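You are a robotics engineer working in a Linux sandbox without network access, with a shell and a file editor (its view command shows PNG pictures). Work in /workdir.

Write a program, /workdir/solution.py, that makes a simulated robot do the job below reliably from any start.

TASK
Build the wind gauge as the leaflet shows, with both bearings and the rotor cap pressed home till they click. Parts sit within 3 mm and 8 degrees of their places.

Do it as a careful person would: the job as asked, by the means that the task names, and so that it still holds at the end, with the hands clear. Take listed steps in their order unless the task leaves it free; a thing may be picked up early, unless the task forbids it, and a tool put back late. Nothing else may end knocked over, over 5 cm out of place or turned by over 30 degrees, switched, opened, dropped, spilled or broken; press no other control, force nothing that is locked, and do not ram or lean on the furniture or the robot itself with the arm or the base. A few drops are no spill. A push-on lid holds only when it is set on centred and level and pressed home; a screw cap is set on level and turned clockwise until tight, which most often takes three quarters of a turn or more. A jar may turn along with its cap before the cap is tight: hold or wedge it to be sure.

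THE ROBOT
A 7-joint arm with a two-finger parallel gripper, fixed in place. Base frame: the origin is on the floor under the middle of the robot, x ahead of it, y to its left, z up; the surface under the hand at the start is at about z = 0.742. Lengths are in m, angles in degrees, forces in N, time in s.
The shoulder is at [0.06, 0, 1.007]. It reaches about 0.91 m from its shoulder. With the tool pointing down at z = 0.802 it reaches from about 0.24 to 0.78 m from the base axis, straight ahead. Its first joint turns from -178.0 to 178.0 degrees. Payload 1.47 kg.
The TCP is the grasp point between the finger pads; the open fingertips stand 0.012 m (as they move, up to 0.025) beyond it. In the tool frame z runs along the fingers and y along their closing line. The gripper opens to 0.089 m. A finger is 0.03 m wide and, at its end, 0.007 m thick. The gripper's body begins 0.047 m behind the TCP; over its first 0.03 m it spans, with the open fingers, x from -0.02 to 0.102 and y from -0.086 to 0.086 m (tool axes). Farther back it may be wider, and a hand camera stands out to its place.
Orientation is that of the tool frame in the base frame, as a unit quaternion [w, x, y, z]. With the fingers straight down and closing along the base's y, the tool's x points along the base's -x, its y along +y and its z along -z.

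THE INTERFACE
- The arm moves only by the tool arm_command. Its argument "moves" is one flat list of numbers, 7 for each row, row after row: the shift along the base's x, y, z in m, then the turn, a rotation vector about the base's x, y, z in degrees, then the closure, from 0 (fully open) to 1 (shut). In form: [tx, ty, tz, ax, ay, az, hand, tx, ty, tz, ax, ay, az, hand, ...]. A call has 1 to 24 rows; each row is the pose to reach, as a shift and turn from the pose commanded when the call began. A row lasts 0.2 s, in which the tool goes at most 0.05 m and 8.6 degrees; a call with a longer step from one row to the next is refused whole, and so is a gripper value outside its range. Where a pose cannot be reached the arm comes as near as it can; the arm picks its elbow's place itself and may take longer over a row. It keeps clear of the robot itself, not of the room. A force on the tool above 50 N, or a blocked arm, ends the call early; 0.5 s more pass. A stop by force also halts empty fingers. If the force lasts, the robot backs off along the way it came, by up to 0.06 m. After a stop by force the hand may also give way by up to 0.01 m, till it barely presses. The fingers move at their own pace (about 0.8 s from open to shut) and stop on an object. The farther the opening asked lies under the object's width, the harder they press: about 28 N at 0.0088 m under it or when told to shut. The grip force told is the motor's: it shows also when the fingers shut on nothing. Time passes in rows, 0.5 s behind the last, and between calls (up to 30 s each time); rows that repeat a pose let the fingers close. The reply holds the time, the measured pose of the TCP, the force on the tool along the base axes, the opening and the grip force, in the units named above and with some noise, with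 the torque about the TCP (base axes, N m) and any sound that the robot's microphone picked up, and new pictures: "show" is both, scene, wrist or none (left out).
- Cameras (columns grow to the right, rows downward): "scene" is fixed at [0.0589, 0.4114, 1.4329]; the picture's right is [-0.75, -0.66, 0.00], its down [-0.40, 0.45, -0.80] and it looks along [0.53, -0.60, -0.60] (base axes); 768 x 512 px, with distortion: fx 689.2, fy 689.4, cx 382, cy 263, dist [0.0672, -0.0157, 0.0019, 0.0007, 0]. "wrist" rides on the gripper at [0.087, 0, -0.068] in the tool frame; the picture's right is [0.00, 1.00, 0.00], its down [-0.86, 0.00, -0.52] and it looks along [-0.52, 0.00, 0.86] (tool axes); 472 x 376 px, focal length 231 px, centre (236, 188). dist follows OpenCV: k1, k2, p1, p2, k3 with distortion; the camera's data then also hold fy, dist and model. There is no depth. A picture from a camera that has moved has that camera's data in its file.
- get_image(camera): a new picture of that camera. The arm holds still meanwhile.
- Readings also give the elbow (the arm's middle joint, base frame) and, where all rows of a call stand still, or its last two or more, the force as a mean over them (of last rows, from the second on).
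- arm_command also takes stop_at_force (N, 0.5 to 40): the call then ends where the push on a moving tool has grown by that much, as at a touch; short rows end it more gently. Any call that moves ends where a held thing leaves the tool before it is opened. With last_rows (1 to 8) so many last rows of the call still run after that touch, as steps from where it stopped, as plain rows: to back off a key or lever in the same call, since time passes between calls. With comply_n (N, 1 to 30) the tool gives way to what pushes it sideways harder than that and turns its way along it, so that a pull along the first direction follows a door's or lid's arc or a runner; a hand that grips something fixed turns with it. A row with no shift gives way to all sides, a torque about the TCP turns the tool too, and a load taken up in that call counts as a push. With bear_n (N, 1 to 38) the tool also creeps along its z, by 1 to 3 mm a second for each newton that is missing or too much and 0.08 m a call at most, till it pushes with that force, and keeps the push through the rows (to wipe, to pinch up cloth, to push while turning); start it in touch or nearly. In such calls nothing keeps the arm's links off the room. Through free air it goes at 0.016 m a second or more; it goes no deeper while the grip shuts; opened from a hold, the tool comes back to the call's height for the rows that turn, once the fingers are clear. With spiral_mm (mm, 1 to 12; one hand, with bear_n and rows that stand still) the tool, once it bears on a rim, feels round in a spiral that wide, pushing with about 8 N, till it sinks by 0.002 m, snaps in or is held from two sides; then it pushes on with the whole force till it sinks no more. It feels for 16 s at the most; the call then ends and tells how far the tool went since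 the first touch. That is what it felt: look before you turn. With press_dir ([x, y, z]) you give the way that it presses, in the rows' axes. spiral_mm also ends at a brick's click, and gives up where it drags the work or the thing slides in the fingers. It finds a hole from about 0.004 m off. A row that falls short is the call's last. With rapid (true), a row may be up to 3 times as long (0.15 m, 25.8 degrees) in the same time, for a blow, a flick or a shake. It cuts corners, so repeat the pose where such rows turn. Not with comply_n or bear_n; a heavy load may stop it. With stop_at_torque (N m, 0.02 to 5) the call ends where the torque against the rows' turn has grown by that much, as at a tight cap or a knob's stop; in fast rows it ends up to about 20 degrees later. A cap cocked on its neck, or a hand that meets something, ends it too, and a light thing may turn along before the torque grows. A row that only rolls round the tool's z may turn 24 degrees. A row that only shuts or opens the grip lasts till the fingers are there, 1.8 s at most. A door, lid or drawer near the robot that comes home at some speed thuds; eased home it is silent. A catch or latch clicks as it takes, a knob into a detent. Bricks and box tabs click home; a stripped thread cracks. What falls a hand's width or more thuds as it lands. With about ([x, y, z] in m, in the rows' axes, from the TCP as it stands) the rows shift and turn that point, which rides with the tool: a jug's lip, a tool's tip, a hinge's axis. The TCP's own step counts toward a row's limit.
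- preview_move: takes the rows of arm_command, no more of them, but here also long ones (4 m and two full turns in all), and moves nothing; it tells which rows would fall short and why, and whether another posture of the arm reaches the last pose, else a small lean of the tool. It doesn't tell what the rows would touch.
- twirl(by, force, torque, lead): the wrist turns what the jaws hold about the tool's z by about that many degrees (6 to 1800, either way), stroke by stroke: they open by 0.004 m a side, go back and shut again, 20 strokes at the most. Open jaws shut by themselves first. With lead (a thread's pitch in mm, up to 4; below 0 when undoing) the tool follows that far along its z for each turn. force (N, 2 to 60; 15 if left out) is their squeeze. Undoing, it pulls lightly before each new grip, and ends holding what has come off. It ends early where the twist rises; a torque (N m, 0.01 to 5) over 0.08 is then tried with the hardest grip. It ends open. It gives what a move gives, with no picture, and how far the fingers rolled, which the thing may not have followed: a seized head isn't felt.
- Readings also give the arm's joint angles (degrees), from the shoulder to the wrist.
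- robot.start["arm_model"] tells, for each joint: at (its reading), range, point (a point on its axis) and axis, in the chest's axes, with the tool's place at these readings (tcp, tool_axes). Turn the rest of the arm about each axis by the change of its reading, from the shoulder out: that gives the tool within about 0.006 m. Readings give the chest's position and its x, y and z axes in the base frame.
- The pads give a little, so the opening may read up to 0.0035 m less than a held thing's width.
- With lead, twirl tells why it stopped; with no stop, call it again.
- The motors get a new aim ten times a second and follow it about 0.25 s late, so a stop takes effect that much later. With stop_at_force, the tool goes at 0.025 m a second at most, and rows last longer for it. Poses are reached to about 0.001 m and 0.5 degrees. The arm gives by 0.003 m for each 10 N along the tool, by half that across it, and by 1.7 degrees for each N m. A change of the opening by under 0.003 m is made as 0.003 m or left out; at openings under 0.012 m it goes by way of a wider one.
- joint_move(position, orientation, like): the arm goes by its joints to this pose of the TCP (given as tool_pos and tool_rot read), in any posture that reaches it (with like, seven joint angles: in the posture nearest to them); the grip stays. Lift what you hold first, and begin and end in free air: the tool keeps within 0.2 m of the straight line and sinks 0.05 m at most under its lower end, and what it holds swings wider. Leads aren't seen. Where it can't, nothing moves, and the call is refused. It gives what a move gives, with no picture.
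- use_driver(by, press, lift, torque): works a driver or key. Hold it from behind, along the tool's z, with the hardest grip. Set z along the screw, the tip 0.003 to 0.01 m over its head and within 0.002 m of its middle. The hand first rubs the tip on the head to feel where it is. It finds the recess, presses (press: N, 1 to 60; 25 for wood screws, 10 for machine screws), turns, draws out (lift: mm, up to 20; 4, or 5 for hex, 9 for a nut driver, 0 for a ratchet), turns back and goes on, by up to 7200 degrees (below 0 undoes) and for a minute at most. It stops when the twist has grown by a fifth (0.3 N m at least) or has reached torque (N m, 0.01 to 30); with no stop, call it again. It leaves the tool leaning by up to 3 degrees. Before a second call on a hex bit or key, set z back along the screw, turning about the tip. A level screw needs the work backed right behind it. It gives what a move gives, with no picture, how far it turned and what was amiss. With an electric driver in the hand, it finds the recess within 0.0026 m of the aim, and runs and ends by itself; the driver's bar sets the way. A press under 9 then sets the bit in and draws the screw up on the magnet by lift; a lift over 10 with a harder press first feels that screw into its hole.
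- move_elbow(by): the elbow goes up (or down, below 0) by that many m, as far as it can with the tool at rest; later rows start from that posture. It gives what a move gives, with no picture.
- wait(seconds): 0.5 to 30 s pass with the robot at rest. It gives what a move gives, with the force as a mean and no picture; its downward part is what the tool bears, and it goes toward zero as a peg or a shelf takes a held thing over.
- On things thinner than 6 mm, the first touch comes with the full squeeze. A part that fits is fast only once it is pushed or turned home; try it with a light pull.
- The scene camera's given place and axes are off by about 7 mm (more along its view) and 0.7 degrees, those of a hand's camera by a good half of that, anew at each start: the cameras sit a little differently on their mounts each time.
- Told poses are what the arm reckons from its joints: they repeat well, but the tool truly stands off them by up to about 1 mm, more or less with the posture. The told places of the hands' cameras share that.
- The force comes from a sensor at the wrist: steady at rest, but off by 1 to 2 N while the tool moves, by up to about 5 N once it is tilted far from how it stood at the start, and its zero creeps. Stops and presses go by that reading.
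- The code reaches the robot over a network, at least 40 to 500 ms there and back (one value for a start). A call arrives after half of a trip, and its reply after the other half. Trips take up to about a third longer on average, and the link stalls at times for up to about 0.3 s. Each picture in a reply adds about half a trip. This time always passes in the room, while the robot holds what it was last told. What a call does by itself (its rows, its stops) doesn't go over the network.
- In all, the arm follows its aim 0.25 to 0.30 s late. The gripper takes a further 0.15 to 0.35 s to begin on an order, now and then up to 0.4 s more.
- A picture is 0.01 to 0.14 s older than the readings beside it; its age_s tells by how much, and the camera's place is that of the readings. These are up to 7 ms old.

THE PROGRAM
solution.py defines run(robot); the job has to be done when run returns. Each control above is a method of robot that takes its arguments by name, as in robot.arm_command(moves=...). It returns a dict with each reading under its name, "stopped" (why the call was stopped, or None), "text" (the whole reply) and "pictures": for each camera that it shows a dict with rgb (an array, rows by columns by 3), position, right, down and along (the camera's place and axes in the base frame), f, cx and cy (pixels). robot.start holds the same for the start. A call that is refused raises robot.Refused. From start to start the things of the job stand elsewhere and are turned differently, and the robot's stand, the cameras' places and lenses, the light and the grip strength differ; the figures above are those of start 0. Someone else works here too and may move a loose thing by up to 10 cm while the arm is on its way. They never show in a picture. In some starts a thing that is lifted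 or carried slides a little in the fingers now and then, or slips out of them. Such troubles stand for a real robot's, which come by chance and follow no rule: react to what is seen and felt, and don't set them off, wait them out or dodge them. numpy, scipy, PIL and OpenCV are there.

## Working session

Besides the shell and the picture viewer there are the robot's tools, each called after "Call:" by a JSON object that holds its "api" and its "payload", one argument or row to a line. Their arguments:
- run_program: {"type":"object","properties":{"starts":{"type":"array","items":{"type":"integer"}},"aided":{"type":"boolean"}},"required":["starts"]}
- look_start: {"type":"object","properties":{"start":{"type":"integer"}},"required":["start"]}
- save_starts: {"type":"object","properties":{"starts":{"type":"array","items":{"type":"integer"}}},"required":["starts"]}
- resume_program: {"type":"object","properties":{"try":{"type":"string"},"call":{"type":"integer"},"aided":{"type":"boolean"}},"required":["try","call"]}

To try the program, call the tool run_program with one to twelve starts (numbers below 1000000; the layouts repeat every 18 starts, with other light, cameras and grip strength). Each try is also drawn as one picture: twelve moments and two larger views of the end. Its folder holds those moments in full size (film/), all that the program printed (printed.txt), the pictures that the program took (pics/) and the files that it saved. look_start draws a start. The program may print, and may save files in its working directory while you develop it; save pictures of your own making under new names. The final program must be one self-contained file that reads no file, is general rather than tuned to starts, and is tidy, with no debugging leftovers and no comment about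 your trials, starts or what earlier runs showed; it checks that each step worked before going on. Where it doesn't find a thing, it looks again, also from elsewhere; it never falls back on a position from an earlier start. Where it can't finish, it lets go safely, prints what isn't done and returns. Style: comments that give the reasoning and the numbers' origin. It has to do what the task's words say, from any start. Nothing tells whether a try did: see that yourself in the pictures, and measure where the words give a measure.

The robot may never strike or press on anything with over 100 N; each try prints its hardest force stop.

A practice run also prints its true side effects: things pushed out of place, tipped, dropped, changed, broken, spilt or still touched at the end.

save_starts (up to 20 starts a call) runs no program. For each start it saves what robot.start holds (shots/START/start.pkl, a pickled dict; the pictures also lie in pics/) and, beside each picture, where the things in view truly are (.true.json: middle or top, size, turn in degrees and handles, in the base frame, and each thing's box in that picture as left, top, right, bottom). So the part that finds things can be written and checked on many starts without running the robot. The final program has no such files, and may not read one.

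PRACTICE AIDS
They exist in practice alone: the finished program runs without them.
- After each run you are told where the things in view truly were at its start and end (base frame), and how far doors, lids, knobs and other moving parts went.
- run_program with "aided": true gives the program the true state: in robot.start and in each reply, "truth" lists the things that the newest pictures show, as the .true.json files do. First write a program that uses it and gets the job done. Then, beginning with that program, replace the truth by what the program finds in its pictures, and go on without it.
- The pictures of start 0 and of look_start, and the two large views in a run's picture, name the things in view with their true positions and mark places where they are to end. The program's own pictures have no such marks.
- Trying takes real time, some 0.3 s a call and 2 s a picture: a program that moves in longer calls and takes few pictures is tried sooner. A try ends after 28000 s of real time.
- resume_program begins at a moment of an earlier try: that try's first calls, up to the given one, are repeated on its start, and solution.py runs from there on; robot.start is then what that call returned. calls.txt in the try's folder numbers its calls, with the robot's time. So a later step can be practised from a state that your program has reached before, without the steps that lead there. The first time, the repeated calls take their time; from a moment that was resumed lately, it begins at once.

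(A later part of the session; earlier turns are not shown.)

View /workdir/v/m0.png

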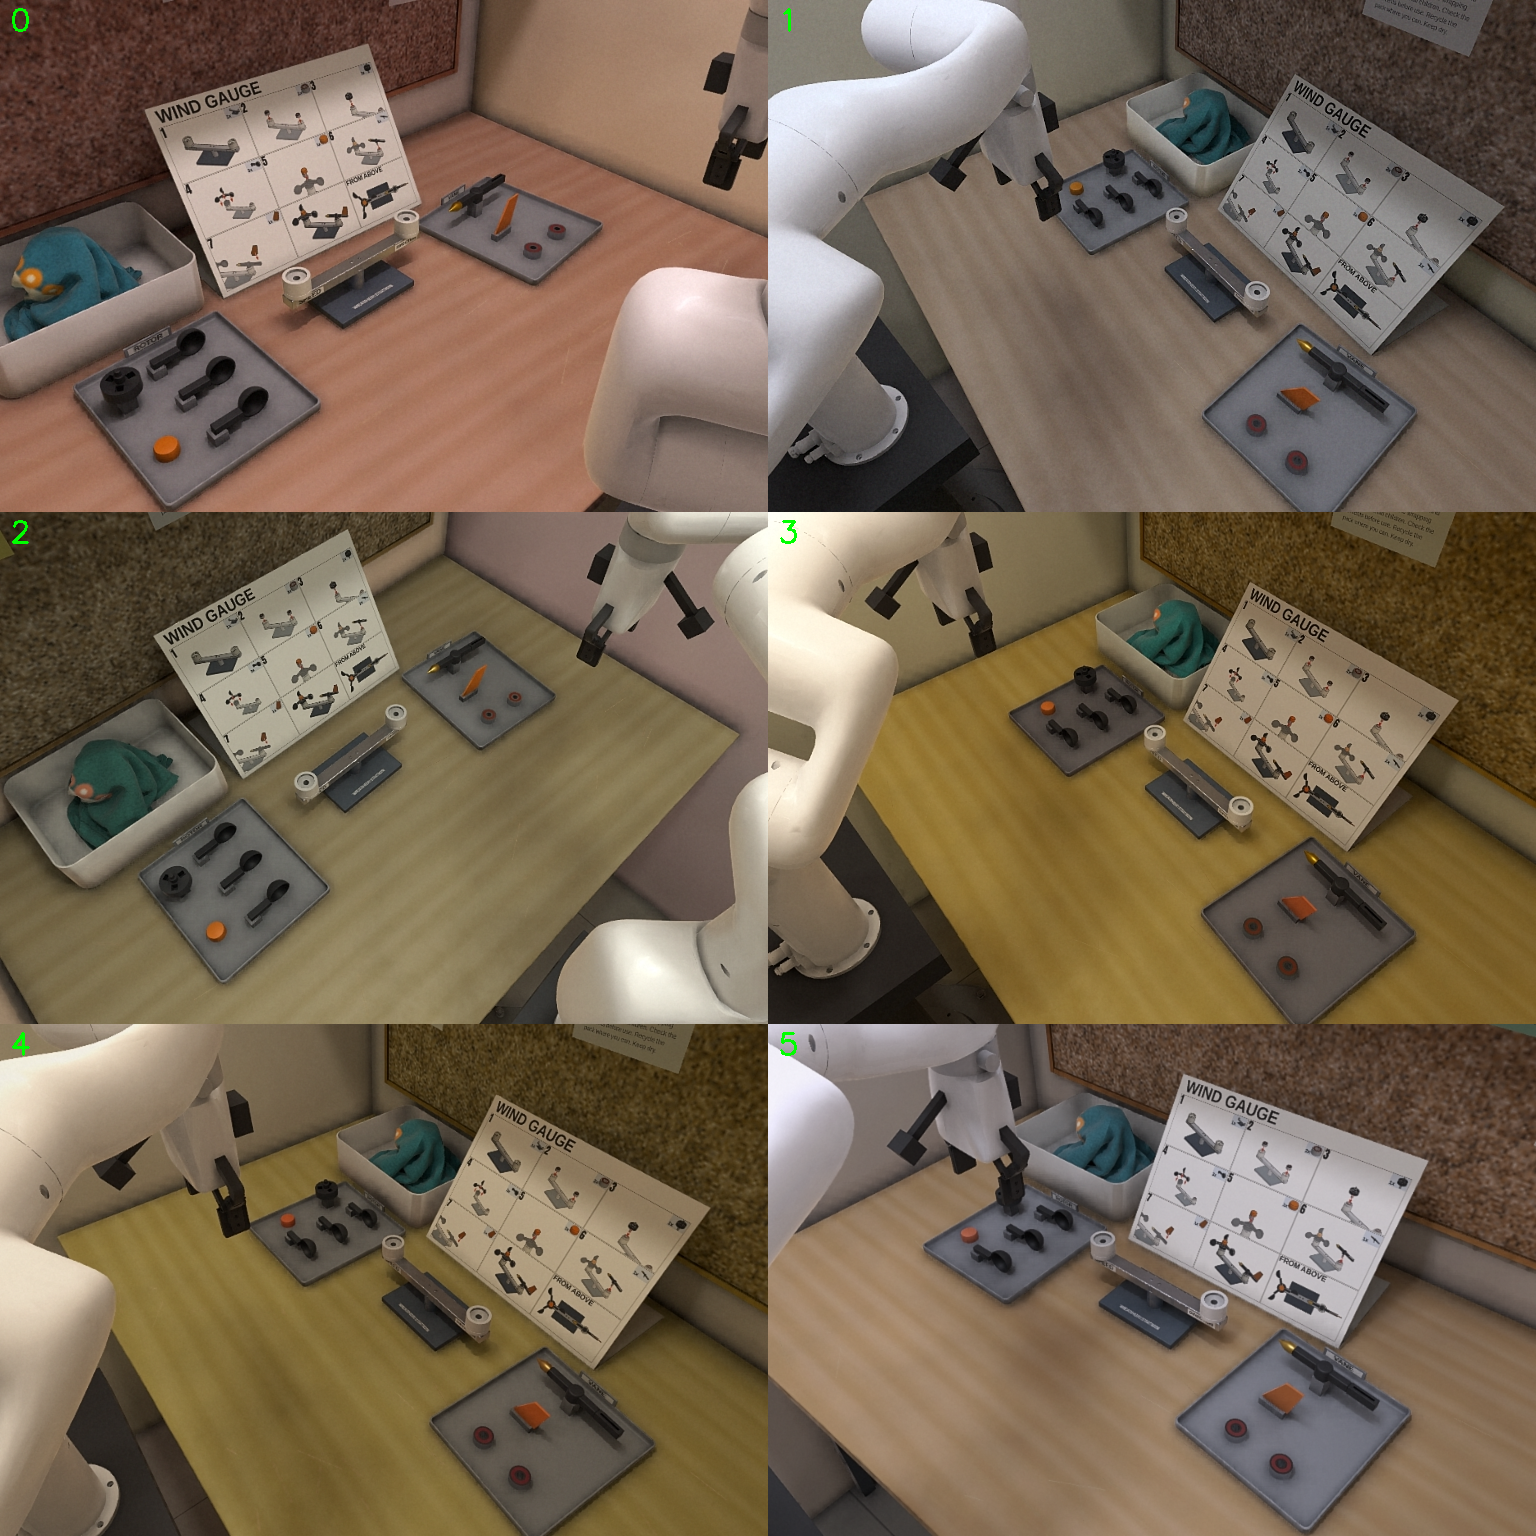

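View /workdir/v/m1.png

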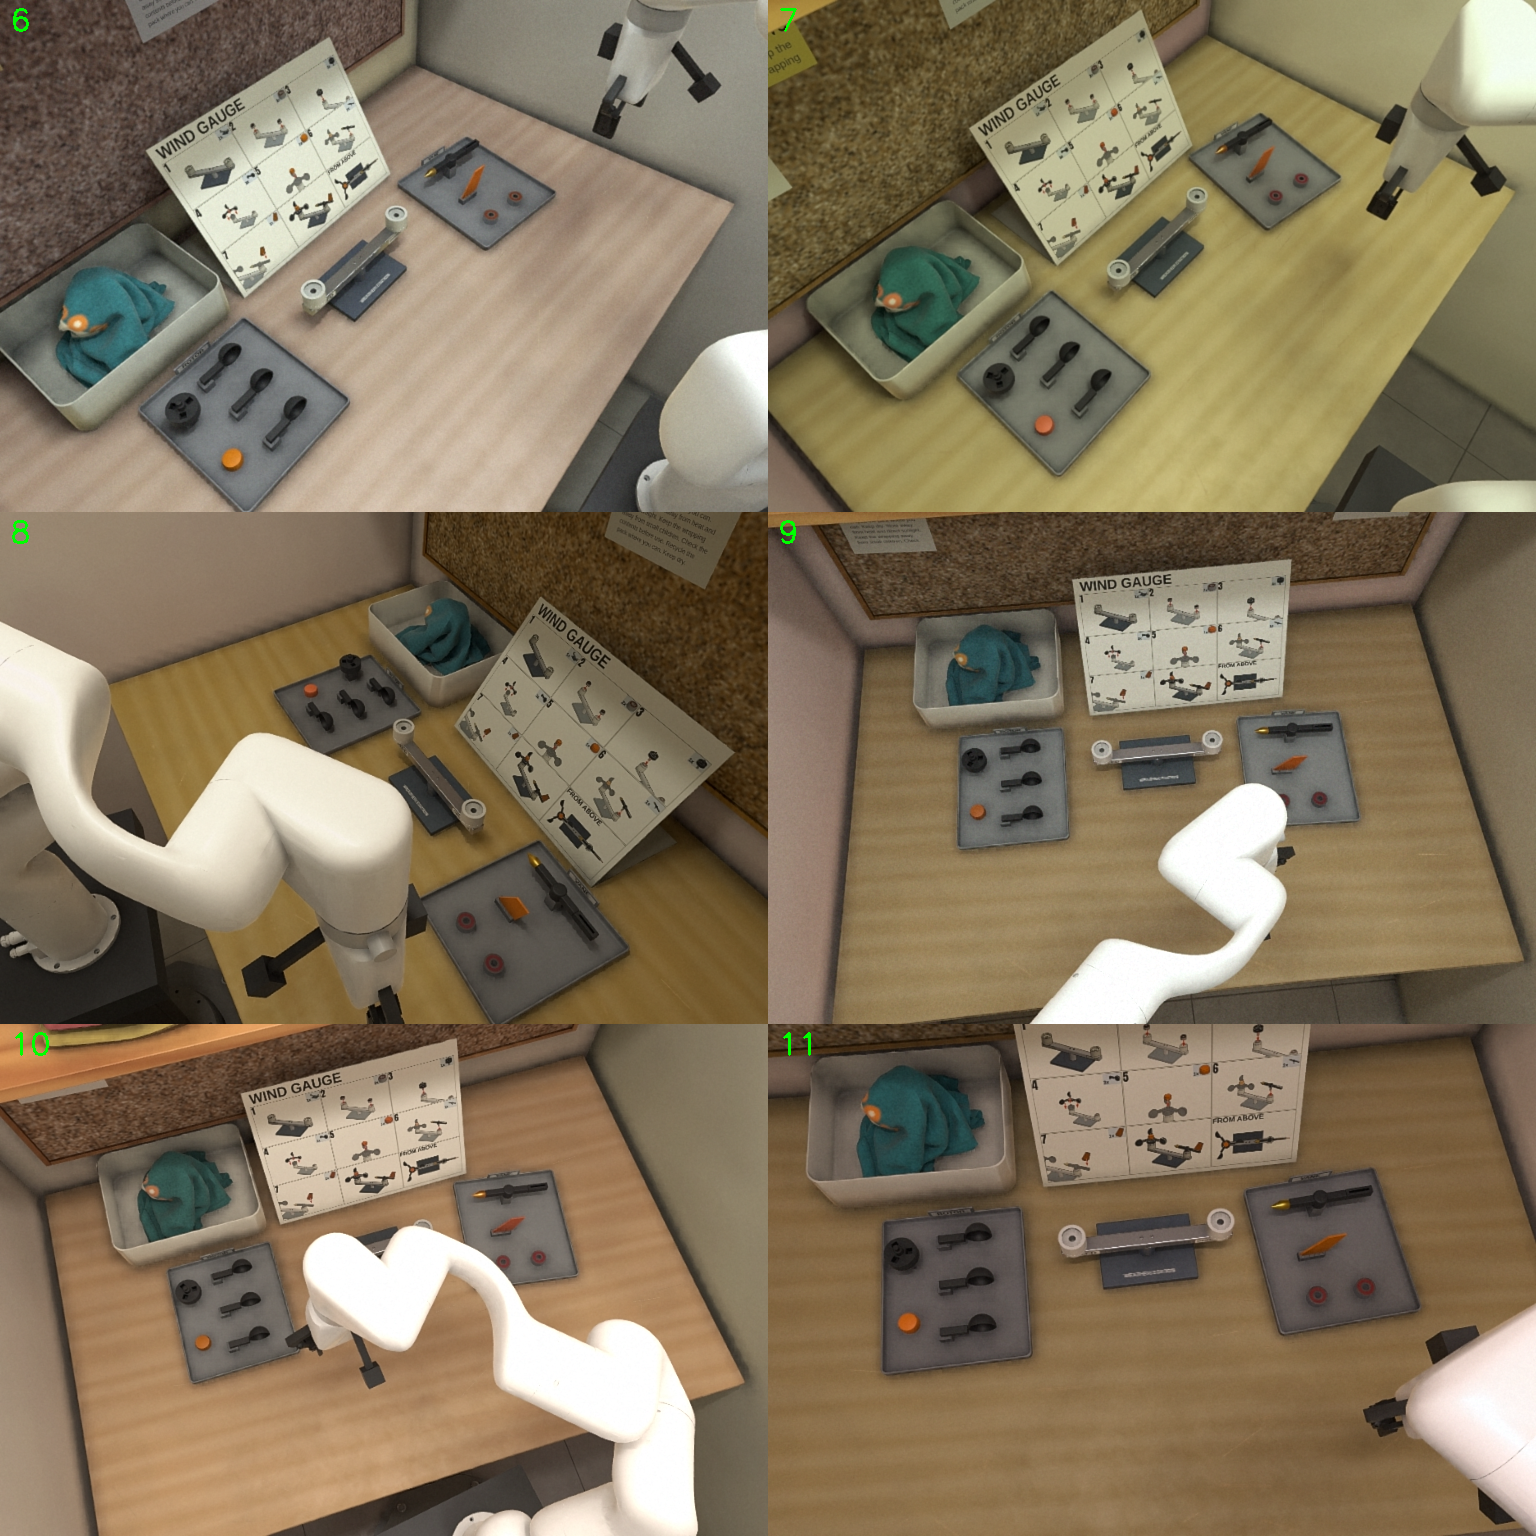

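View /workdir/v/m2.png

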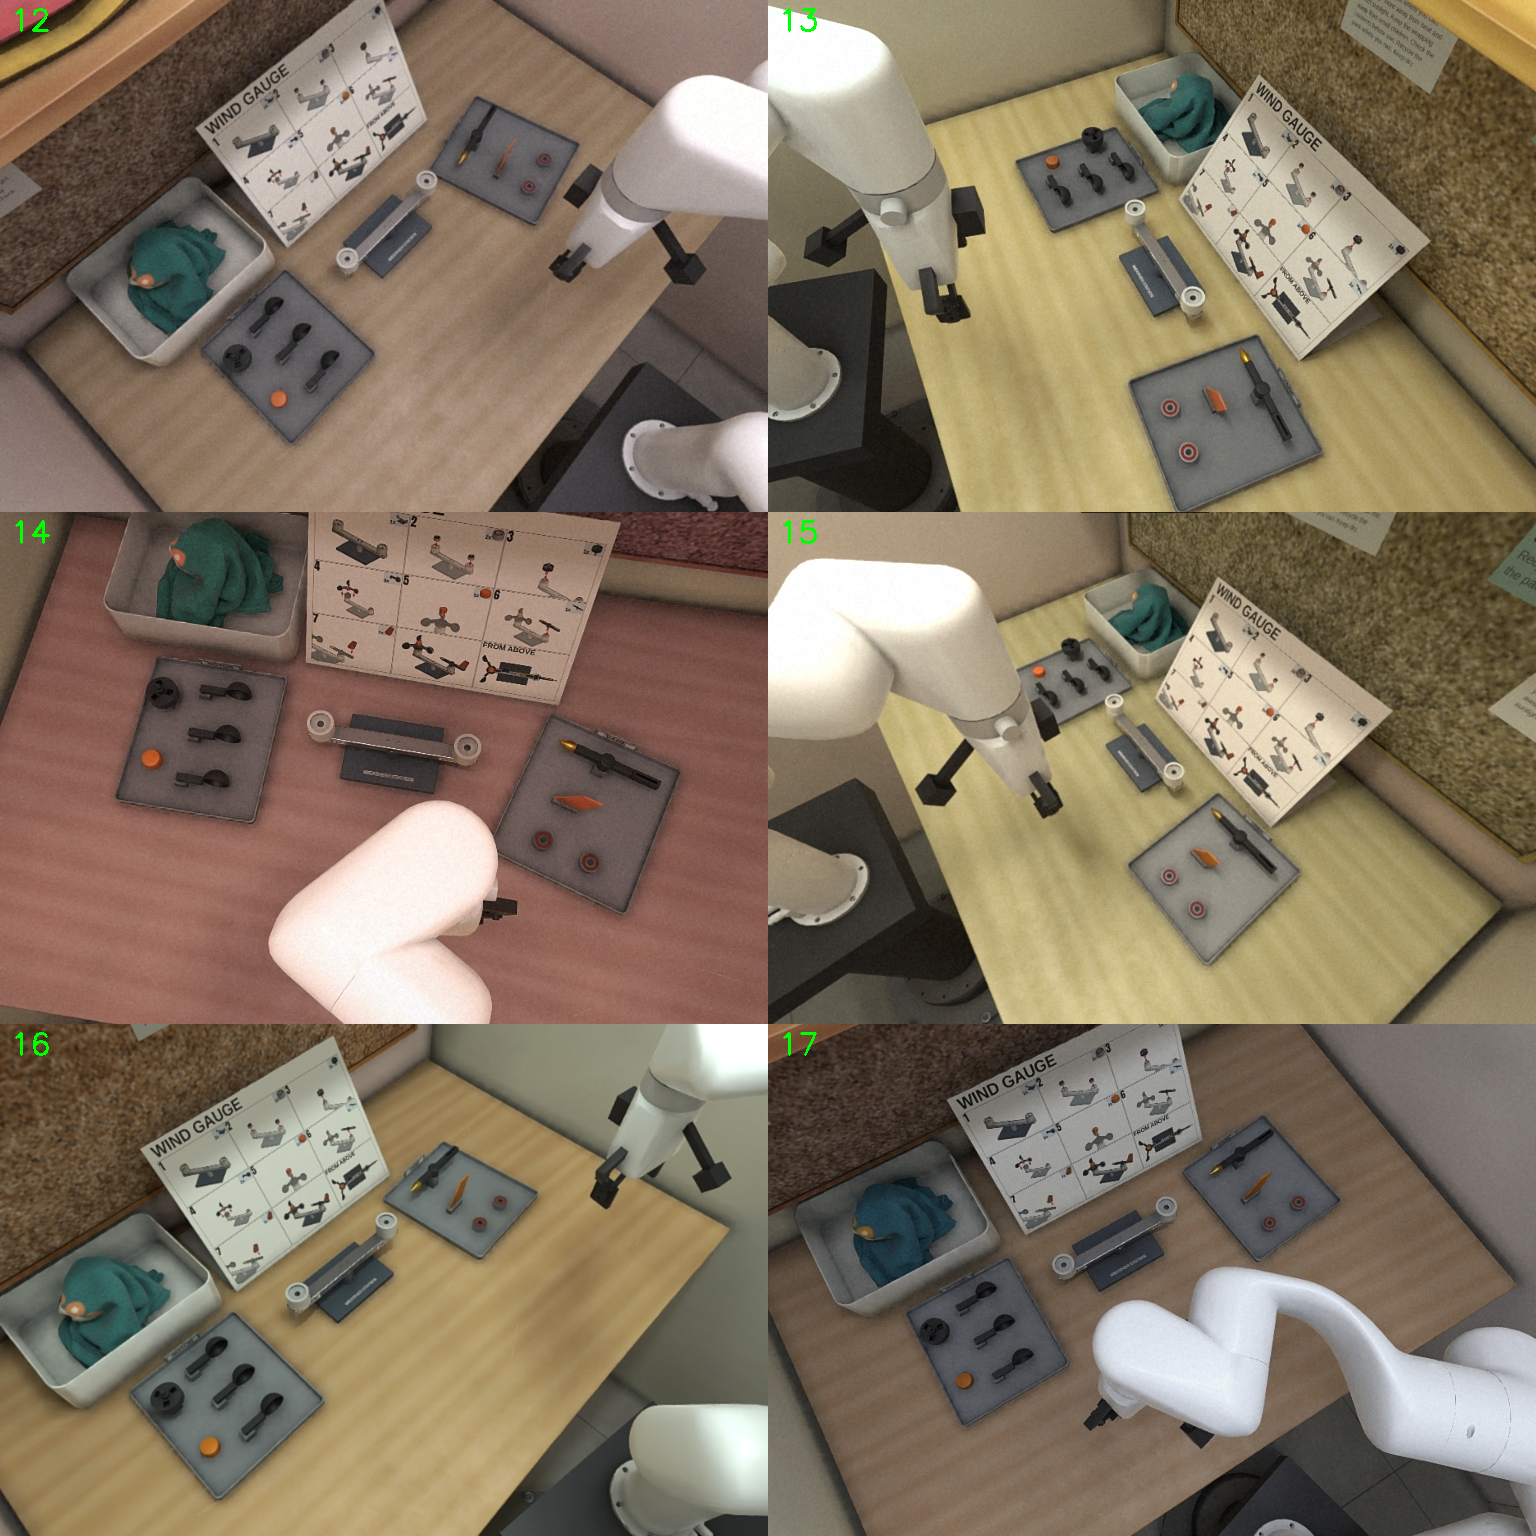

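```bash
cd /workdir && python3 -c "
import json,pickle
for i in range(18):
    d=pickle.load(open(f'shots/{i}/start.pkl','rb'))
    print('==',i,d['tool_pos'],d['tool_rot'],d['joint angles'],d['pictures']['scene']['position'],d['pictures']['wrist']['f'],d['chest position'])
    for t in json.load(open(f'shots/{i}/pics/000_scene.true.json'))['things']:
        print('  ',t['name'],t['centre'],t['size'],t['yaw'],t['tilt'],t['foot_top_z'], 'box' in t)
"
```

```text
== 0 [0.2311, -0.4287, 1.0179] [0.0, 0.0, 1.0, 0.001] [-68.2, -3.0, -0.1, 111.9, 0.0, 71.2, 111.7] [0.0589 0.4114 1.4329] 231.1 [-0.0, -0.0001, 1.0071]
   wind gauge arm [0.643, -0.187, 0.788] [0.26, 0.11, 0.092] -95.0 0 [0.742, 0.834] True
   rotor hub [0.701, 0.179, 0.781] [0.048, 0.047, 0.062] -95.0 0 [0.75, 0.812] True
   wind scoop [0.726, 0.086, 0.767] [0.082, 0.027, 0.042] -95.0 0 [0.746, 0.788] True
   wind scoop [0.651, 0.093, 0.767] [0.082, 0.027, 0.042] -95.0 0 [0.746, 0.788] True
   wind scoop [0.576, 0.099, 0.767] [0.082, 0.027, 0.042] -95.0 0 [0.746, 0.788] True
   wind vane [0.629, -0.489, 0.774] [0.161, 0.024, 0.048] -91.0 2 [0.748, 0.799] True
   tail fin [0.554, -0.471, 0.781] [0.06, 0.003, 0.065] -91.0 0 [0.749, 0.814] True
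   sealed bearing [0.485, -0.449, 0.753] [0.03, 0.03, 0.014] -91.0 0 [0.746, 0.76] True
   sealed bearing [0.484, -0.524, 0.753] [0.03, 0.03, 0.014] -91.0 0 [0.746, 0.76] True
   rotor cap [0.602, 0.188, 0.754] [0.03, 0.03, 0.016] -95.0 0 [0.746, 0.762] True
   vane parts tray [0.559, -0.491, 0.759] [0.22, 0.25, 0.034] -91.0 0 [0.742, 0.776] True
== 1 [0.3873, -0.0573, 1.0539] [0.0, 0.0, 1.0, 0.0] [63.0, -52.3, -47.0, 126.7, -35.4, 94.0, -153.1] [ 0.128  -0.5829  1.5586] 231.1 [-0.0001, 0.0, 1.007]
   wind gauge arm [0.649, -0.178, 0.782] [0.26, 0.11, 0.092] -98.0 0 [0.736, 0.828] True
   rotor hub [0.723, 0.185, 0.775] [0.048, 0.047, 0.062] -98.0 0 [0.744, 0.807] True
   wind scoop [0.743, 0.091, 0.761] [0.082, 0.027, 0.042] -98.0 0 [0.74, 0.782] True
   wind scoop [0.669, 0.101, 0.761] [0.082, 0.027, 0.042] -98.0 0 [0.74, 0.782] True
   wind scoop [0.595, 0.111, 0.761] [0.082, 0.027, 0.042] -98.0 0 [0.74, 0.782] True
   wind vane [0.633, -0.457, 0.768] [0.161, 0.024, 0.048] -90.0 2 [0.742, 0.794] True
   tail fin [0.558, -0.439, 0.776] [0.06, 0.003, 0.065] -91.0 0 [0.743, 0.808] True
   sealed bearing [0.488, -0.418, 0.747] [0.03, 0.03, 0.014] -91.0 0 [0.74, 0.754] True
   sealed bearing [0.487, -0.493, 0.747] [0.03, 0.03, 0.014] -91.0 0 [0.74, 0.754] True
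   rotor cap [0.624, 0.198, 0.748] [0.03, 0.03, 0.016] -98.0 0 [0.74, 0.756] True
== 2 [0.3865, -0.3604, 1.0719] [0.0, 0.0, 1.0, 0.0] [-47.6, 1.4, -0.3, 98.0, 0.0, 80.5, 132.1] [0.192  0.3075 1.6589] 231.1 [-0.0, 0.0, 1.007]
   wind gauge arm [0.648, -0.085, 0.787] [0.26, 0.11, 0.092] -92.0 0 [0.741, 0.833] True
   rotor hub [0.685, 0.284, 0.78] [0.048, 0.047, 0.062] -92.0 0 [0.749, 0.812] True
   wind scoop [0.715, 0.192, 0.766] [0.082, 0.027, 0.042] -92.0 0 [0.745, 0.787] True
   wind scoop [0.64, 0.195, 0.766] [0.082, 0.027, 0.042] -92.0 0 [0.745, 0.787] True
   wind scoop [0.565, 0.197, 0.766] [0.082, 0.027, 0.042] -92.0 0 [0.745, 0.787] True
   wind vane [0.683, -0.423, 0.773] [0.161, 0.024, 0.048] -98.0 2 [0.747, 0.799] True
   tail fin [0.611, -0.396, 0.78] [0.06, 0.003, 0.065] -98.0 0 [0.748, 0.813] True
   sealed bearing [0.544, -0.367, 0.752] [0.03, 0.03, 0.014] -98.0 0 [0.745, 0.759] True
   sealed bearing [0.534, -0.442, 0.752] [0.03, 0.03, 0.014] -98.0 0 [0.745, 0.759] True
   rotor cap [0.585, 0.287, 0.753] [0.03, 0.03, 0.016] -92.0 0 [0.745, 0.761] True
   vane parts tray [0.613, -0.417, 0.758] [0.22, 0.25, 0.034] -98.0 0 [0.741, 0.775] True
== 3 [0.4198, 0.0763, 1.0941] [0.0, 0.002, 1.0, -0.001] [84.9, -40.8, -49.2, 115.1, -29.8, 93.8, -138.3] [ 0.1597 -0.6101  1.5866] 231.1 [0.0, -0.0, 1.007]
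   wind gauge arm [0.656, -0.17, 0.783] [0.26, 0.11, 0.092] -92.0 0 [0.737, 0.829] True
   rotor hub [0.691, 0.199, 0.777] [0.048, 0.047, 0.062] -92.0 0 [0.745, 0.808] True
   wind scoop [0.721, 0.107, 0.762] [0.082, 0.027, 0.042] -92.0 0 [0.741, 0.784] True
   wind scoop [0.646, 0.109, 0.762] [0.082, 0.027, 0.042] -92.0 0 [0.741, 0.784] True
   wind scoop [0.571, 0.111, 0.762] [0.082, 0.027, 0.042] -92.0 0 [0.741, 0.784] True
   wind vane [0.681, -0.471, 0.769] [0.161, 0.024, 0.048] -96.0 2 [0.744, 0.795] True
   tail fin [0.608, -0.446, 0.777] [0.06, 0.003, 0.065] -96.0 0 [0.744, 0.809] True
   sealed bearing [0.541, -0.418, 0.748] [0.03, 0.03, 0.014] -96.0 0 [0.741, 0.755] True
   sealed bearing [0.533, -0.493, 0.748] [0.03, 0.03, 0.014] -96.0 0 [0.741, 0.755] True
   rotor cap [0.591, 0.202, 0.749] [0.03, 0.03, 0.016] -92.0 0 [0.741, 0.757] True
   rotor parts tray [0.639, 0.13, 0.754] [0.22, 0.25, 0.034] -92.0 0 [0.737, 0.771] True
== 4 [0.365, 0.0368, 1.0982] [0.0, 0.0, 1.0, 0.0] [77.0, -52.4, -40.1, 122.6, -31.3, 100.5, -136.5] [ 0.201  -0.5226  1.5173] 231.1 [-0.0, 0.0001, 1.007]
   wind gauge arm [0.682, -0.003, 0.777] [0.26, 0.11, 0.092] -88.0 0 [0.731, 0.823] True
   rotor hub [0.695, 0.368, 0.77] [0.048, 0.047, 0.062] -88.0 0 [0.739, 0.802] True
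   wind scoop [0.73, 0.278, 0.756] [0.082, 0.027, 0.042] -88.0 0 [0.735, 0.777] True
   wind scoop [0.655, 0.276, 0.756] [0.082, 0.027, 0.042] -88.0 0 [0.735, 0.777] True
   wind scoop [0.58, 0.273, 0.756] [0.082, 0.027, 0.042] -88.0 0 [0.735, 0.777] True
   wind vane [0.725, -0.288, 0.763] [0.161, 0.024, 0.048] -91.0 2 [0.737, 0.789] True
   tail fin [0.651, -0.269, 0.77] [0.06, 0.003, 0.065] -91.0 0 [0.738, 0.803] True
   sealed bearing [0.581, -0.248, 0.742] [0.03, 0.03, 0.014] -91.0 0 [0.735, 0.749] True
   sealed bearing [0.58, -0.323, 0.742] [0.03, 0.03, 0.014] -91.0 0 [0.735, 0.749] True
   rotor cap [0.595, 0.365, 0.743] [0.03, 0.03, 0.016] -88.0 0 [0.735, 0.751] True
== 5 [0.5231, 0.0615, 1.0378] [0.0, 0.0, 1.0, -0.002] [100.2, -26.0, -78.2, 106.7, -26.0, 80.1, -151.9] [ 0.1435 -0.5499  1.5122] 231.1 [-0.0001, -0.0001, 1.007]
   wind gauge arm [0.709, -0.061, 0.789] [0.26, 0.11, 0.092] -87.0 0 [0.743, 0.835] True
   rotor hub [0.714, 0.31, 0.783] [0.048, 0.047, 0.062] -87.0 0 [0.751, 0.814] True
   wind scoop [0.751, 0.221, 0.768] [0.082, 0.027, 0.042] -87.0 0 [0.747, 0.79] True
   wind scoop [0.676, 0.217, 0.768] [0.082, 0.027, 0.042] -87.0 0 [0.747, 0.79] True
   wind scoop [0.601, 0.213, 0.768] [0.082, 0.027, 0.042] -87.0 0 [0.747, 0.79] True
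   wind vane [0.746, -0.347, 0.775] [0.161, 0.024, 0.048] -93.0 2 [0.75, 0.801] True
   tail fin [0.673, -0.326, 0.783] [0.06, 0.003, 0.065] -93.0 0 [0.75, 0.815] True
   sealed bearing [0.604, -0.302, 0.754] [0.03, 0.03, 0.014] -93.0 0 [0.747, 0.761] True
   sealed bearing [0.6, -0.377, 0.754] [0.03, 0.03, 0.014] -93.0 0 [0.747, 0.761] True
   rotor cap [0.614, 0.304, 0.755] [0.03, 0.03, 0.016] -87.0 0 [0.747, 0.763] True
   rotor parts tray [0.668, 0.237, 0.76] [0.22, 0.25, 0.034] -87.0 0 [0.743, 0.777] True
== 6 [0.4122, -0.3391, 1.0394] [0.0, 0.0, 1.0, -0.001] [-40.7, 1.8, -3.2, 102.9, 0.0, 75.3, 136.0] [0.2073 0.4552 1.6041] 231.1 [-0.0001, 0.0002, 1.007]
   wind gauge arm [0.666, -0.008, 0.781] [0.26, 0.11, 0.092] -89.0 0 [0.735, 0.827] True
   rotor hub [0.686, 0.363, 0.774] [0.048, 0.047, 0.062] -89.0 0 [0.743, 0.806] True
   wind scoop [0.72, 0.272, 0.76] [0.082, 0.027, 0.042] -89.0 0 [0.739, 0.781] True
   wind scoop [0.645, 0.271, 0.76] [0.082, 0.027, 0.042] -89.0 0 [0.739, 0.781] True
   wind scoop [0.57, 0.27, 0.76] [0.082, 0.027, 0.042] -89.0 0 [0.739, 0.781] True
   wind vane [0.703, -0.345, 0.767] [0.161, 0.024, 0.048] -97.0 2 [0.741, 0.793] True
   tail fin [0.631, -0.318, 0.775] [0.06, 0.003, 0.065] -97.0 0 [0.742, 0.807] True
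   sealed bearing [0.564, -0.29, 0.746] [0.03, 0.03, 0.014] -97.0 0 [0.739, 0.753] True
   sealed bearing [0.555, -0.364, 0.746] [0.03, 0.03, 0.014] -97.0 0 [0.739, 0.753] True
   rotor cap [0.586, 0.361, 0.747] [0.03, 0.03, 0.016] -89.0 0 [0.739, 0.755] True
   vane parts tray [0.634, -0.339, 0.752] [0.22, 0.25, 0.034] -97.0 0 [0.735, 0.769] True
== 7 [0.3522, -0.3616, 1.0088] [0.001, -0.001, 1.0, 0.0] [-50.2, -2.3, -0.8, 112.7, 0.0, 69.6, 128.9] [0.3149 0.2788 1.6458] 231.1 [-0.0002, 0.0001, 1.007]
   wind gauge arm [0.653, -0.196, 0.777] [0.26, 0.11, 0.092] -93.0 0 [0.731, 0.823] True
   rotor hub [0.697, 0.173, 0.771] [0.048, 0.047, 0.062] -93.0 0 [0.739, 0.802] True
   wind scoop [0.725, 0.08, 0.756] [0.082, 0.027, 0.042] -93.0 0 [0.735, 0.777] True
   wind scoop [0.65, 0.084, 0.756] [0.082, 0.027, 0.042] -93.0 0 [0.735, 0.777] True
   wind scoop [0.575, 0.088, 0.756] [0.082, 0.027, 0.042] -93.0 0 [0.735, 0.777] True
   wind vane [0.682, -0.529, 0.763] [0.161, 0.024, 0.048] -104.0 2 [0.737, 0.789] True
   tail fin [0.614, -0.494, 0.771] [0.06, 0.003, 0.065] -104.0 0 [0.738, 0.803] True
   sealed bearing [0.551, -0.458, 0.742] [0.03, 0.03, 0.014] -104.0 0 [0.735, 0.749] True
   sealed bearing [0.532, -0.531, 0.742] [0.03, 0.03, 0.014] -104.0 0 [0.735, 0.749] True
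   rotor cap [0.597, 0.178, 0.743] [0.03, 0.03, 0.016] -93.0 0 [0.735, 0.751] True
   vane parts tray [0.614, -0.515, 0.748] [0.22, 0.25, 0.034] -104.0 0 [0.731, 0.765] True
== 8 [0.4242, -0.3244, 1.0201] [0.0, 0.001, 1.0, 0.0] [-58.7, 1.9, 17.3, 106.0, -0.6, 72.1, 138.8] [ 0.3714 -0.5213  1.5832] 231.1 [0.0002, -0.0002, 1.0071]
   wind gauge arm [0.692, 0.028, 0.789] [0.26, 0.11, 0.092] -82.0 0 [0.743, 0.835] True
   rotor hub [0.663, 0.398, 0.782] [0.048, 0.047, 0.062] -82.0 0 [0.751, 0.814] True
   wind scoop [0.708, 0.312, 0.768] [0.082, 0.027, 0.042] -82.0 0 [0.747, 0.789] True
   wind scoop [0.634, 0.302, 0.768] [0.082, 0.027, 0.042] -82.0 0 [0.747, 0.789] True
   wind scoop [0.56, 0.291, 0.768] [0.082, 0.027, 0.042] -82.0 0 [0.747, 0.789] True
   wind vane [0.775, -0.247, 0.775] [0.161, 0.024, 0.048] -84.0 2 [0.749, 0.801] True
   tail fin [0.699, -0.237, 0.782] [0.06, 0.003, 0.065] -85.0 0 [0.75, 0.815] True
   sealed bearing [0.628, -0.224, 0.754] [0.03, 0.03, 0.014] -85.0 0 [0.747, 0.761] True
   sealed bearing [0.635, -0.299, 0.754] [0.03, 0.03, 0.014] -85.0 0 [0.747, 0.761] True
   rotor cap [0.564, 0.383, 0.755] [0.03, 0.03, 0.016] -82.0 0 [0.747, 0.763] True
   vane parts tray [0.706, -0.257, 0.76] [0.22, 0.25, 0.034] -85.0 0 [0.743, 0.777] True
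== 9 [0.2829, -0.2959, 1.0596] [0.0, 0.0, 1.0, 0.0] [-53.5, -21.1, 0.4, 122.7, 0.2, 78.4, 126.8] [ 0.0513 -0.1246  2.0505] 231.1 [0.0001, -0.0002, 1.007]
   wind gauge arm [0.636, -0.283, 0.781] [0.26, 0.11, 0.092] -99.0 0 [0.735, 0.827] True
   rotor hub [0.721, 0.078, 0.774] [0.048, 0.047, 0.062] -99.0 0 [0.743, 0.806] True
   wind scoop [0.738, -0.017, 0.76] [0.082, 0.027, 0.042] -99.0 0 [0.739, 0.781] True
   wind scoop [0.664, -0.005, 0.76] [0.082, 0.027, 0.042] -99.0 0 [0.739, 0.781] True
   wind scoop [0.59, 0.007, 0.76] [0.082, 0.027, 0.042] -99.0 0 [0.739, 0.781] True
   wind vane [0.618, -0.568, 0.767] [0.161, 0.024, 0.048] -101.0 2 [0.741, 0.793] True
   tail fin [0.548, -0.537, 0.775] [0.06, 0.003, 0.065] -101.0 0 [0.742, 0.807] True
   sealed bearing [0.484, -0.504, 0.746] [0.03, 0.03, 0.014] -101.0 0 [0.739, 0.753] True
   sealed bearing [0.469, -0.577, 0.746] [0.03, 0.03, 0.014] -101.0 0 [0.739, 0.753] True
   rotor cap [0.622, 0.094, 0.747] [0.03, 0.03, 0.016] -99.0 0 [0.739, 0.755] True
== 10 [0.4346, 0.0887, 1.1078] [0.0, 0.002, 1.0, -0.001] [87.2, -35.9, -51.5, 110.0, -27.5, 93.8, -140.1] [0.155  0.1683 2.088 ] 231.1 [-0.0001, 0.0, 1.007]
   wind gauge arm [0.658, -0.046, 0.782] [0.26, 0.11, 0.092] -98.0 0 [0.736, 0.828] True
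   rotor hub [0.733, 0.317, 0.775] [0.048, 0.047, 0.062] -98.0 0 [0.744, 0.807] True
   wind scoop [0.753, 0.222, 0.761] [0.082, 0.027, 0.042] -98.0 0 [0.74, 0.782] True
   wind scoop [0.679, 0.233, 0.761] [0.082, 0.027, 0.042] -98.0 0 [0.74, 0.782] True
   wind scoop [0.604, 0.243, 0.761] [0.082, 0.027, 0.042] -98.0 0 [0.74, 0.782] True
   wind vane [0.661, -0.369, 0.768] [0.161, 0.024, 0.048] -107.0 2 [0.742, 0.794] True
   tail fin [0.594, -0.331, 0.776] [0.06, 0.003, 0.065] -107.0 0 [0.743, 0.808] True
   sealed bearing [0.533, -0.292, 0.747] [0.03, 0.03, 0.014] -107.0 0 [0.74, 0.754] True
   sealed bearing [0.512, -0.364, 0.747] [0.03, 0.03, 0.014] -107.0 0 [0.74, 0.754] True
   rotor cap [0.634, 0.331, 0.748] [0.03, 0.03, 0.016] -98.0 0 [0.74, 0.756] True
== 11 [0.3013, -0.344, 1.0371] [-0.001, -0.001, 1.0, -0.001] [-54.3, -11.4, -0.5, 117.5, -0.3, 73.8, 125.2] [ 0.2397 -0.0405  1.7463] 231.1 [-0.0001, -0.0001, 1.0068]
   wind gauge arm [0.649, -0.116, 0.782] [0.26, 0.11, 0.092] -94.0 0 [0.736, 0.828] True
   rotor hub [0.696, 0.252, 0.776] [0.048, 0.047, 0.062] -94.0 0 [0.744, 0.807] True
   wind scoop [0.723, 0.159, 0.761] [0.082, 0.027, 0.042] -94.0 0 [0.74, 0.782] True
   wind scoop [0.648, 0.164, 0.761] [0.082, 0.027, 0.042] -94.0 0 [0.74, 0.782] True
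   wind scoop [0.574, 0.168, 0.761] [0.082, 0.027, 0.042] -94.0 0 [0.74, 0.782] True
   wind vane [0.67, -0.396, 0.768] [0.161, 0.024, 0.048] -90.0 2 [0.742, 0.794] True
   tail fin [0.595, -0.379, 0.776] [0.06, 0.003, 0.065] -90.0 0 [0.743, 0.808] True
   sealed bearing [0.525, -0.359, 0.747] [0.03, 0.03, 0.014] -90.0 0 [0.74, 0.754] True
   sealed bearing [0.525, -0.434, 0.747] [0.03, 0.03, 0.014] -90.0 0 [0.74, 0.754] True
   rotor cap [0.597, 0.258, 0.748] [0.03, 0.03, 0.016] -94.0 0 [0.74, 0.756] True
   vane parts tray [0.6, -0.399, 0.753] [0.22, 0.25, 0.034] -90.0 0 [0.736, 0.77] True
== 12 [0.3895, -0.0423, 1.0993] [0.0, 0.0, 1.0, 0.0] [66.5, -49.5, -44.3, 118.9, -32.5, 99.4, -151.7] [0.4011 0.3222 1.7339] 231.1 [0.0, 0.0001, 1.007]
   wind gauge arm [0.684, 0.004, 0.782] [0.26, 0.11, 0.092] -91.0 0 [0.736, 0.828] True
   rotor hub [0.713, 0.373, 0.776] [0.048, 0.047, 0.062] -91.0 0 [0.744, 0.807] True
   wind scoop [0.745, 0.282, 0.761] [0.082, 0.027, 0.042] -91.0 0 [0.74, 0.782] True
   wind scoop [0.67, 0.283, 0.761] [0.082, 0.027, 0.042] -91.0 0 [0.74, 0.782] True
   wind scoop [0.595, 0.284, 0.761] [0.082, 0.027, 0.042] -91.0 0 [0.74, 0.782] True
   wind vane [0.687, -0.278, 0.768] [0.161, 0.024, 0.048] -78.0 2 [0.742, 0.794] True
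   tail fin [0.61, -0.277, 0.776] [0.06, 0.003, 0.065] -78.0 0 [0.743, 0.808] True
   sealed bearing [0.538, -0.271, 0.747] [0.03, 0.03, 0.014] -78.0 0 [0.74, 0.754] True
   sealed bearing [0.553, -0.344, 0.747] [0.03, 0.03, 0.014] -78.0 0 [0.74, 0.754] True
   rotor cap [0.614, 0.375, 0.748] [0.03, 0.03, 0.016] -91.0 0 [0.74, 0.756] True
== 13 [0.4067, -0.1038, 1.1208] [0.0, 0.0, 1.0, 0.0] [-34.4, -22.2, 13.6, 112.9, 5.1, 88.9, 158.1] [ 0.5493 -0.4749  1.6453] 231.1 [-0.0002, -0.0001, 1.0071]
   wind gauge arm [0.701, 0.07, 0.796] [0.26, 0.11, 0.092] -75.0 0 [0.75, 0.842] True
   rotor hub [0.631, 0.434, 0.789] [0.048, 0.047, 0.062] -75.0 0 [0.758, 0.82] True
   wind scoop [0.686, 0.354, 0.775] [0.082, 0.027, 0.042] -75.0 0 [0.754, 0.796] True
   wind scoop [0.613, 0.335, 0.775] [0.082, 0.027, 0.042] -75.0 0 [0.754, 0.796] True
   wind scoop [0.541, 0.316, 0.775] [0.082, 0.027, 0.042] -75.0 0 [0.754, 0.796] True
   wind vane [0.8, -0.206, 0.782] [0.161, 0.024, 0.048] -82.0 2 [0.756, 0.807] True
   tail fin [0.724, -0.2, 0.789] [0.06, 0.003, 0.065] -82.0 0 [0.757, 0.822] True
   sealed bearing [0.652, -0.19, 0.761] [0.03, 0.03, 0.014] -82.0 0 [0.754, 0.768] True
   sealed bearing [0.663, -0.264, 0.761] [0.03, 0.03, 0.014] -82.0 0 [0.754, 0.768] True
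   rotor cap [0.535, 0.409, 0.762] [0.03, 0.03, 0.016] -75.0 0 [0.754, 0.77] True
== 14 [0.4076, -0.2191, 1.0866] [0.0, 0.0, 1.0, 0.0] [-41.2, -13.2, 7.8, 111.0, 1.8, 82.0, 146.2] [ 0.3207 -0.1896  1.7877] 231.1 [-0.0, 0.0001, 1.007]
   wind gauge arm [0.687, -0.177, 0.786] [0.26, 0.11, 0.092] -95.0 0 [0.74, 0.832] True
   rotor hub [0.743, 0.189, 0.779] [0.048, 0.047, 0.062] -95.0 0 [0.748, 0.811] True
   wind scoop [0.768, 0.096, 0.765] [0.082, 0.027, 0.042] -95.0 0 [0.744, 0.786] True
   wind scoop [0.693, 0.102, 0.765] [0.082, 0.027, 0.042] -95.0 0 [0.744, 0.786] True
   wind scoop [0.618, 0.109, 0.765] [0.082, 0.027, 0.042] -95.0 0 [0.744, 0.786] True
   wind vane [0.686, -0.502, 0.772] [0.161, 0.024, 0.048] -111.0 2 [0.746, 0.798] True
   tail fin [0.623, -0.459, 0.779] [0.06, 0.003, 0.065] -112.0 0 [0.747, 0.812] True
   sealed bearing [0.566, -0.415, 0.751] [0.03, 0.03, 0.014] -112.0 0 [0.744, 0.758] True
   sealed bearing [0.538, -0.484, 0.751] [0.03, 0.03, 0.014] -112.0 0 [0.744, 0.758] True
   rotor cap [0.643, 0.198, 0.752] [0.03, 0.03, 0.016] -95.0 0 [0.744, 0.76] True
== 15 [0.4337, -0.2021, 1.0056] [0.001, 0.0, 1.0, 0.0] [-47.3, -10.4, 17.5, 121.2, 3.4, 68.7, 148.7] [ 0.4026 -0.4967  1.4548] 231.1 [-0.0001, -0.0, 1.007]
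   wind gauge arm [0.681, -0.121, 0.781] [0.26, 0.11, 0.092] -93.0 0 [0.735, 0.827] True
   rotor hub [0.726, 0.247, 0.775] [0.048, 0.047, 0.062] -93.0 0 [0.743, 0.806] True
   wind scoop [0.753, 0.155, 0.76] [0.082, 0.027, 0.042] -93.0 0 [0.739, 0.782] True
   wind scoop [0.678, 0.159, 0.76] [0.082, 0.027, 0.042] -93.0 0 [0.739, 0.782] True
   wind scoop [0.603, 0.163, 0.76] [0.082, 0.027, 0.042] -93.0 0 [0.739, 0.782] True
   wind vane [0.698, -0.402, 0.767] [0.161, 0.024, 0.048] -88.0 2 [0.742, 0.793] True
   tail fin [0.623, -0.387, 0.775] [0.06, 0.003, 0.065] -88.0 0 [0.742, 0.807] True
   sealed bearing [0.552, -0.369, 0.746] [0.03, 0.03, 0.014] -88.0 0 [0.739, 0.753] True
   sealed bearing [0.554, -0.444, 0.746] [0.03, 0.03, 0.014] -88.0 0 [0.739, 0.753] True
   rotor cap [0.626, 0.253, 0.747] [0.03, 0.03, 0.016] -93.0 0 [0.739, 0.755] True
   vane parts tray [0.628, -0.407, 0.752] [0.22, 0.25, 0.034] -88.0 0 [0.735, 0.769] True
== 16 [0.3887, -0.1674, 1.052] [0.0, 0.0, 1.0, 0.0] [-35.4, -21.6, 7.0, 124.2, 2.7, 77.3, 150.5] [0.145  0.4466 1.6584] 231.1 [0.0001, 0.0, 1.0071]
   wind gauge arm [0.661, 0.148, 0.792] [0.26, 0.11, 0.092] -81.0 0 [0.746, 0.838] True
   rotor hub [0.626, 0.517, 0.785] [0.048, 0.047, 0.062] -81.0 0 [0.754, 0.817] True
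   wind scoop [0.673, 0.433, 0.771] [0.082, 0.027, 0.042] -81.0 0 [0.75, 0.792] True
   wind scoop [0.599, 0.421, 0.771] [0.082, 0.027, 0.042] -81.0 0 [0.75, 0.792] True
   wind scoop [0.525, 0.409, 0.771] [0.082, 0.027, 0.042] -81.0 0 [0.75, 0.792] True
   wind vane [0.758, -0.146, 0.778] [0.161, 0.024, 0.048] -76.0 2 [0.752, 0.804] True
   tail fin [0.682, -0.148, 0.785] [0.06, 0.003, 0.065] -76.0 0 [0.753, 0.818] True
   sealed bearing [0.609, -0.145, 0.757] [0.03, 0.03, 0.014] -76.0 0 [0.75, 0.764] True
   sealed bearing [0.627, -0.218, 0.757] [0.03, 0.03, 0.014] -76.0 0 [0.75, 0.764] True
   rotor cap [0.527, 0.501, 0.758] [0.03, 0.03, 0.016] -81.0 0 [0.75, 0.766] True
   vane parts tray [0.691, -0.166, 0.763] [0.22, 0.25, 0.034] -76.0 0 [0.746, 0.78] True
== 17 [0.4151, -0.0157, 1.0541] [0.0, 0.0, 1.0, 0.0] [74.0, -49.8, -50.9, 123.1, -36.4, 92.9, -146.6] [0.3499 0.0324 1.7728] 231.1 [-0.0001, 0.0, 1.0071]
   wind gauge arm [0.656, -0.186, 0.78] [0.26, 0.11, 0.092] -104.0 0 [0.734, 0.826] True
   rotor hub [0.768, 0.167, 0.773] [0.048, 0.047, 0.062] -104.0 0 [0.742, 0.805] True
   wind scoop [0.778, 0.071, 0.759] [0.082, 0.027, 0.042] -104.0 0 [0.738, 0.78] True
   wind scoop [0.706, 0.089, 0.759] [0.082, 0.027, 0.042] -104.0 0 [0.738, 0.78] True
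   wind scoop [0.633, 0.107, 0.759] [0.082, 0.027, 0.042] -104.0 0 [0.738, 0.78] True
   wind vane [0.618, -0.497, 0.766] [0.161, 0.024, 0.048] -98.0 2 [0.74, 0.792] True
   tail fin [0.547, -0.469, 0.774] [0.06, 0.003, 0.065] -99.0 0 [0.741, 0.806] True
   sealed bearing [0.481, -0.439, 0.745] [0.03, 0.03, 0.014] -99.0 0 [0.738, 0.752] True
   sealed bearing [0.469, -0.513, 0.745] [0.03, 0.03, 0.014] -99.0 0 [0.738, 0.752] True
   rotor cap [0.671, 0.191, 0.746] [0.03, 0.03, 0.016] -104.0 0 [0.738, 0.754] True
   rotor parts tray [0.703, 0.111, 0.751] [0.22, 0.25, 0.034] -104.0 0 [0.734, 0.768] True
```

```bash
cd /workdir && cat > lib0.py <<'EOF'
import numpy as np, pickle, json
from scipy.spatial.transform import Rotation as Rot

def q2R(q): return Rot.from_quat([q[1],q[2],q[3],q[0]]).as_matrix()
def R2q(R):
    x,y,z,w=Rot.from_matrix(R).as_quat(); return [w,x,y,z]
def Rz(a): return Rot.from_euler('z',a,degrees=True).as_matrix()
def Ry(a): return Rot.from_euler('y',a,degrees=True).as_matrix()
def Rx(a): return Rot.from_euler('x',a,degrees=True).as_matrix()
DOWN=np.diag([-1.,1,-1])
CAM=np.array([0.087,0,-0.068]); ALONG=np.array([-0.5175,0,0.8557])
class Arm:
    def __init__(s,robot):
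        s.r=robot; s.last=robot.start
        s.p=np.array(s.last['tool_pos']); s.R=q2R(s.last['tool_rot']); s.h=0.0
    def go(s,p=None,R=None,h=None,step=0.04,astep=8,hold=0,**kw):
        p=s.p if p is None else np.array(p,float); R=s.R if R is None else R; h=s.h if h is None else h
        rv=Rot.from_matrix(R@s.R.T).as_rotvec(degrees=True); d=p-s.p
        n=int(max(1,np.ceil(np.linalg.norm(d)/step),np.ceil(np.linalg.norm(rv)/astep)))
        done=0
        while done<n:
            m=min(n-done,24-hold)
            rows=[[*(d*k/n),*(rv*k/n),h] for k in range(1,m+1)]
            done+=m
            if done==n: rows+=[rows[-1]]*hold
            s.last=s.r.arm_command(moves=[float(x) for r in rows for x in r],**(kw if done==n else {}))
            if s.last['stopped']:
                print('STOPPED',s.last['stopped'])
                s.p=np.array(s.last['tool_pos']); s.R=q2R(s.last['tool_rot']); s.h=h
                return s.last
        s.p=p;s.R=R;s.h=h
        return s.last
    def view(s,target,dist,yaw,pitch,show='wrist'):
        R=Rz(yaw)@Ry(pitch)@DOWN
        p=np.array(target)-R@ALONG*dist-R@CAM
        r=s.go(p,R,hold=1,show=show)
        print('view',np.round(p,3),r['tool_pos'],r['joint angles'])
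        return r
EOF
cat lib0.py > solution.py; cat >> solution.py <<'EOF'
def run(robot):
    a=Arm(robot)
    print(robot.start['truth'])
    print(dir(robot))
    r=a.go([0.45,-0.2,1.05],show='both'); print(r['text']); print(r.keys())
    r=a.view([0.80,-0.2,0.86],0.33,-5,-20); print(r['truth'])
    for y in (-0.09,-0.2,-0.31):
        a.view([0.85,y,0.92],0.2,-5,-10)
    for y in (-0.31,-0.2,-0.09):
        a.view([0.79,y,0.83],0.19,-5,0)
    a.go([0.55,-0.09,1.0])
EOF
```

```text
(no output)
```

```bash
cd /workdir && python3 -c "
import cv2,numpy as np,pickle
a=cv2.imread('shots/5/pics/000_scene.png')[40:340,350:670]
b=cv2.imread('shots/14/pics/000_scene.png')[0:300,300:620]
cv2.imwrite('v/a.png',cv2.resize(np.hstack([a,b]),None,fx=3,fy=3,interpolation=cv2.INTER_CUBIC))
# leaflet corners by intersecting the bottom corners with the table
d=pickle.load(open('shots/0/start.pkl','rb'))['pictures']['scene']
def ray(u,v): return d['along']+d['right']*(u-d['cx'])/d['f']+d['down']*(v-d['cy'])/d['f']
r=ray(223,297); print(d['position']+r*(0.742-d['position'][2])/r[2])
for z in (0.9,0.95,1.0):
  for uv in ((146,109),(369,44)):
    r=ray(*uv); print(d['position']+r*(z-d['position'][2])/r[2])
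"
```

```text
[ 0.80302939 -0.04873677  0.742     ]
[ 1.1777555  -0.18982198  0.9       ]
[ 1.1068494  -0.72289584  0.9       ]
[ 1.0727775  -0.13341159  0.95      ]
[ 1.00852425 -0.61646913  0.95      ]
[ 0.9677995  -0.07700119  1.        ]
[ 0.91019911 -0.51004242  1.        ]
```

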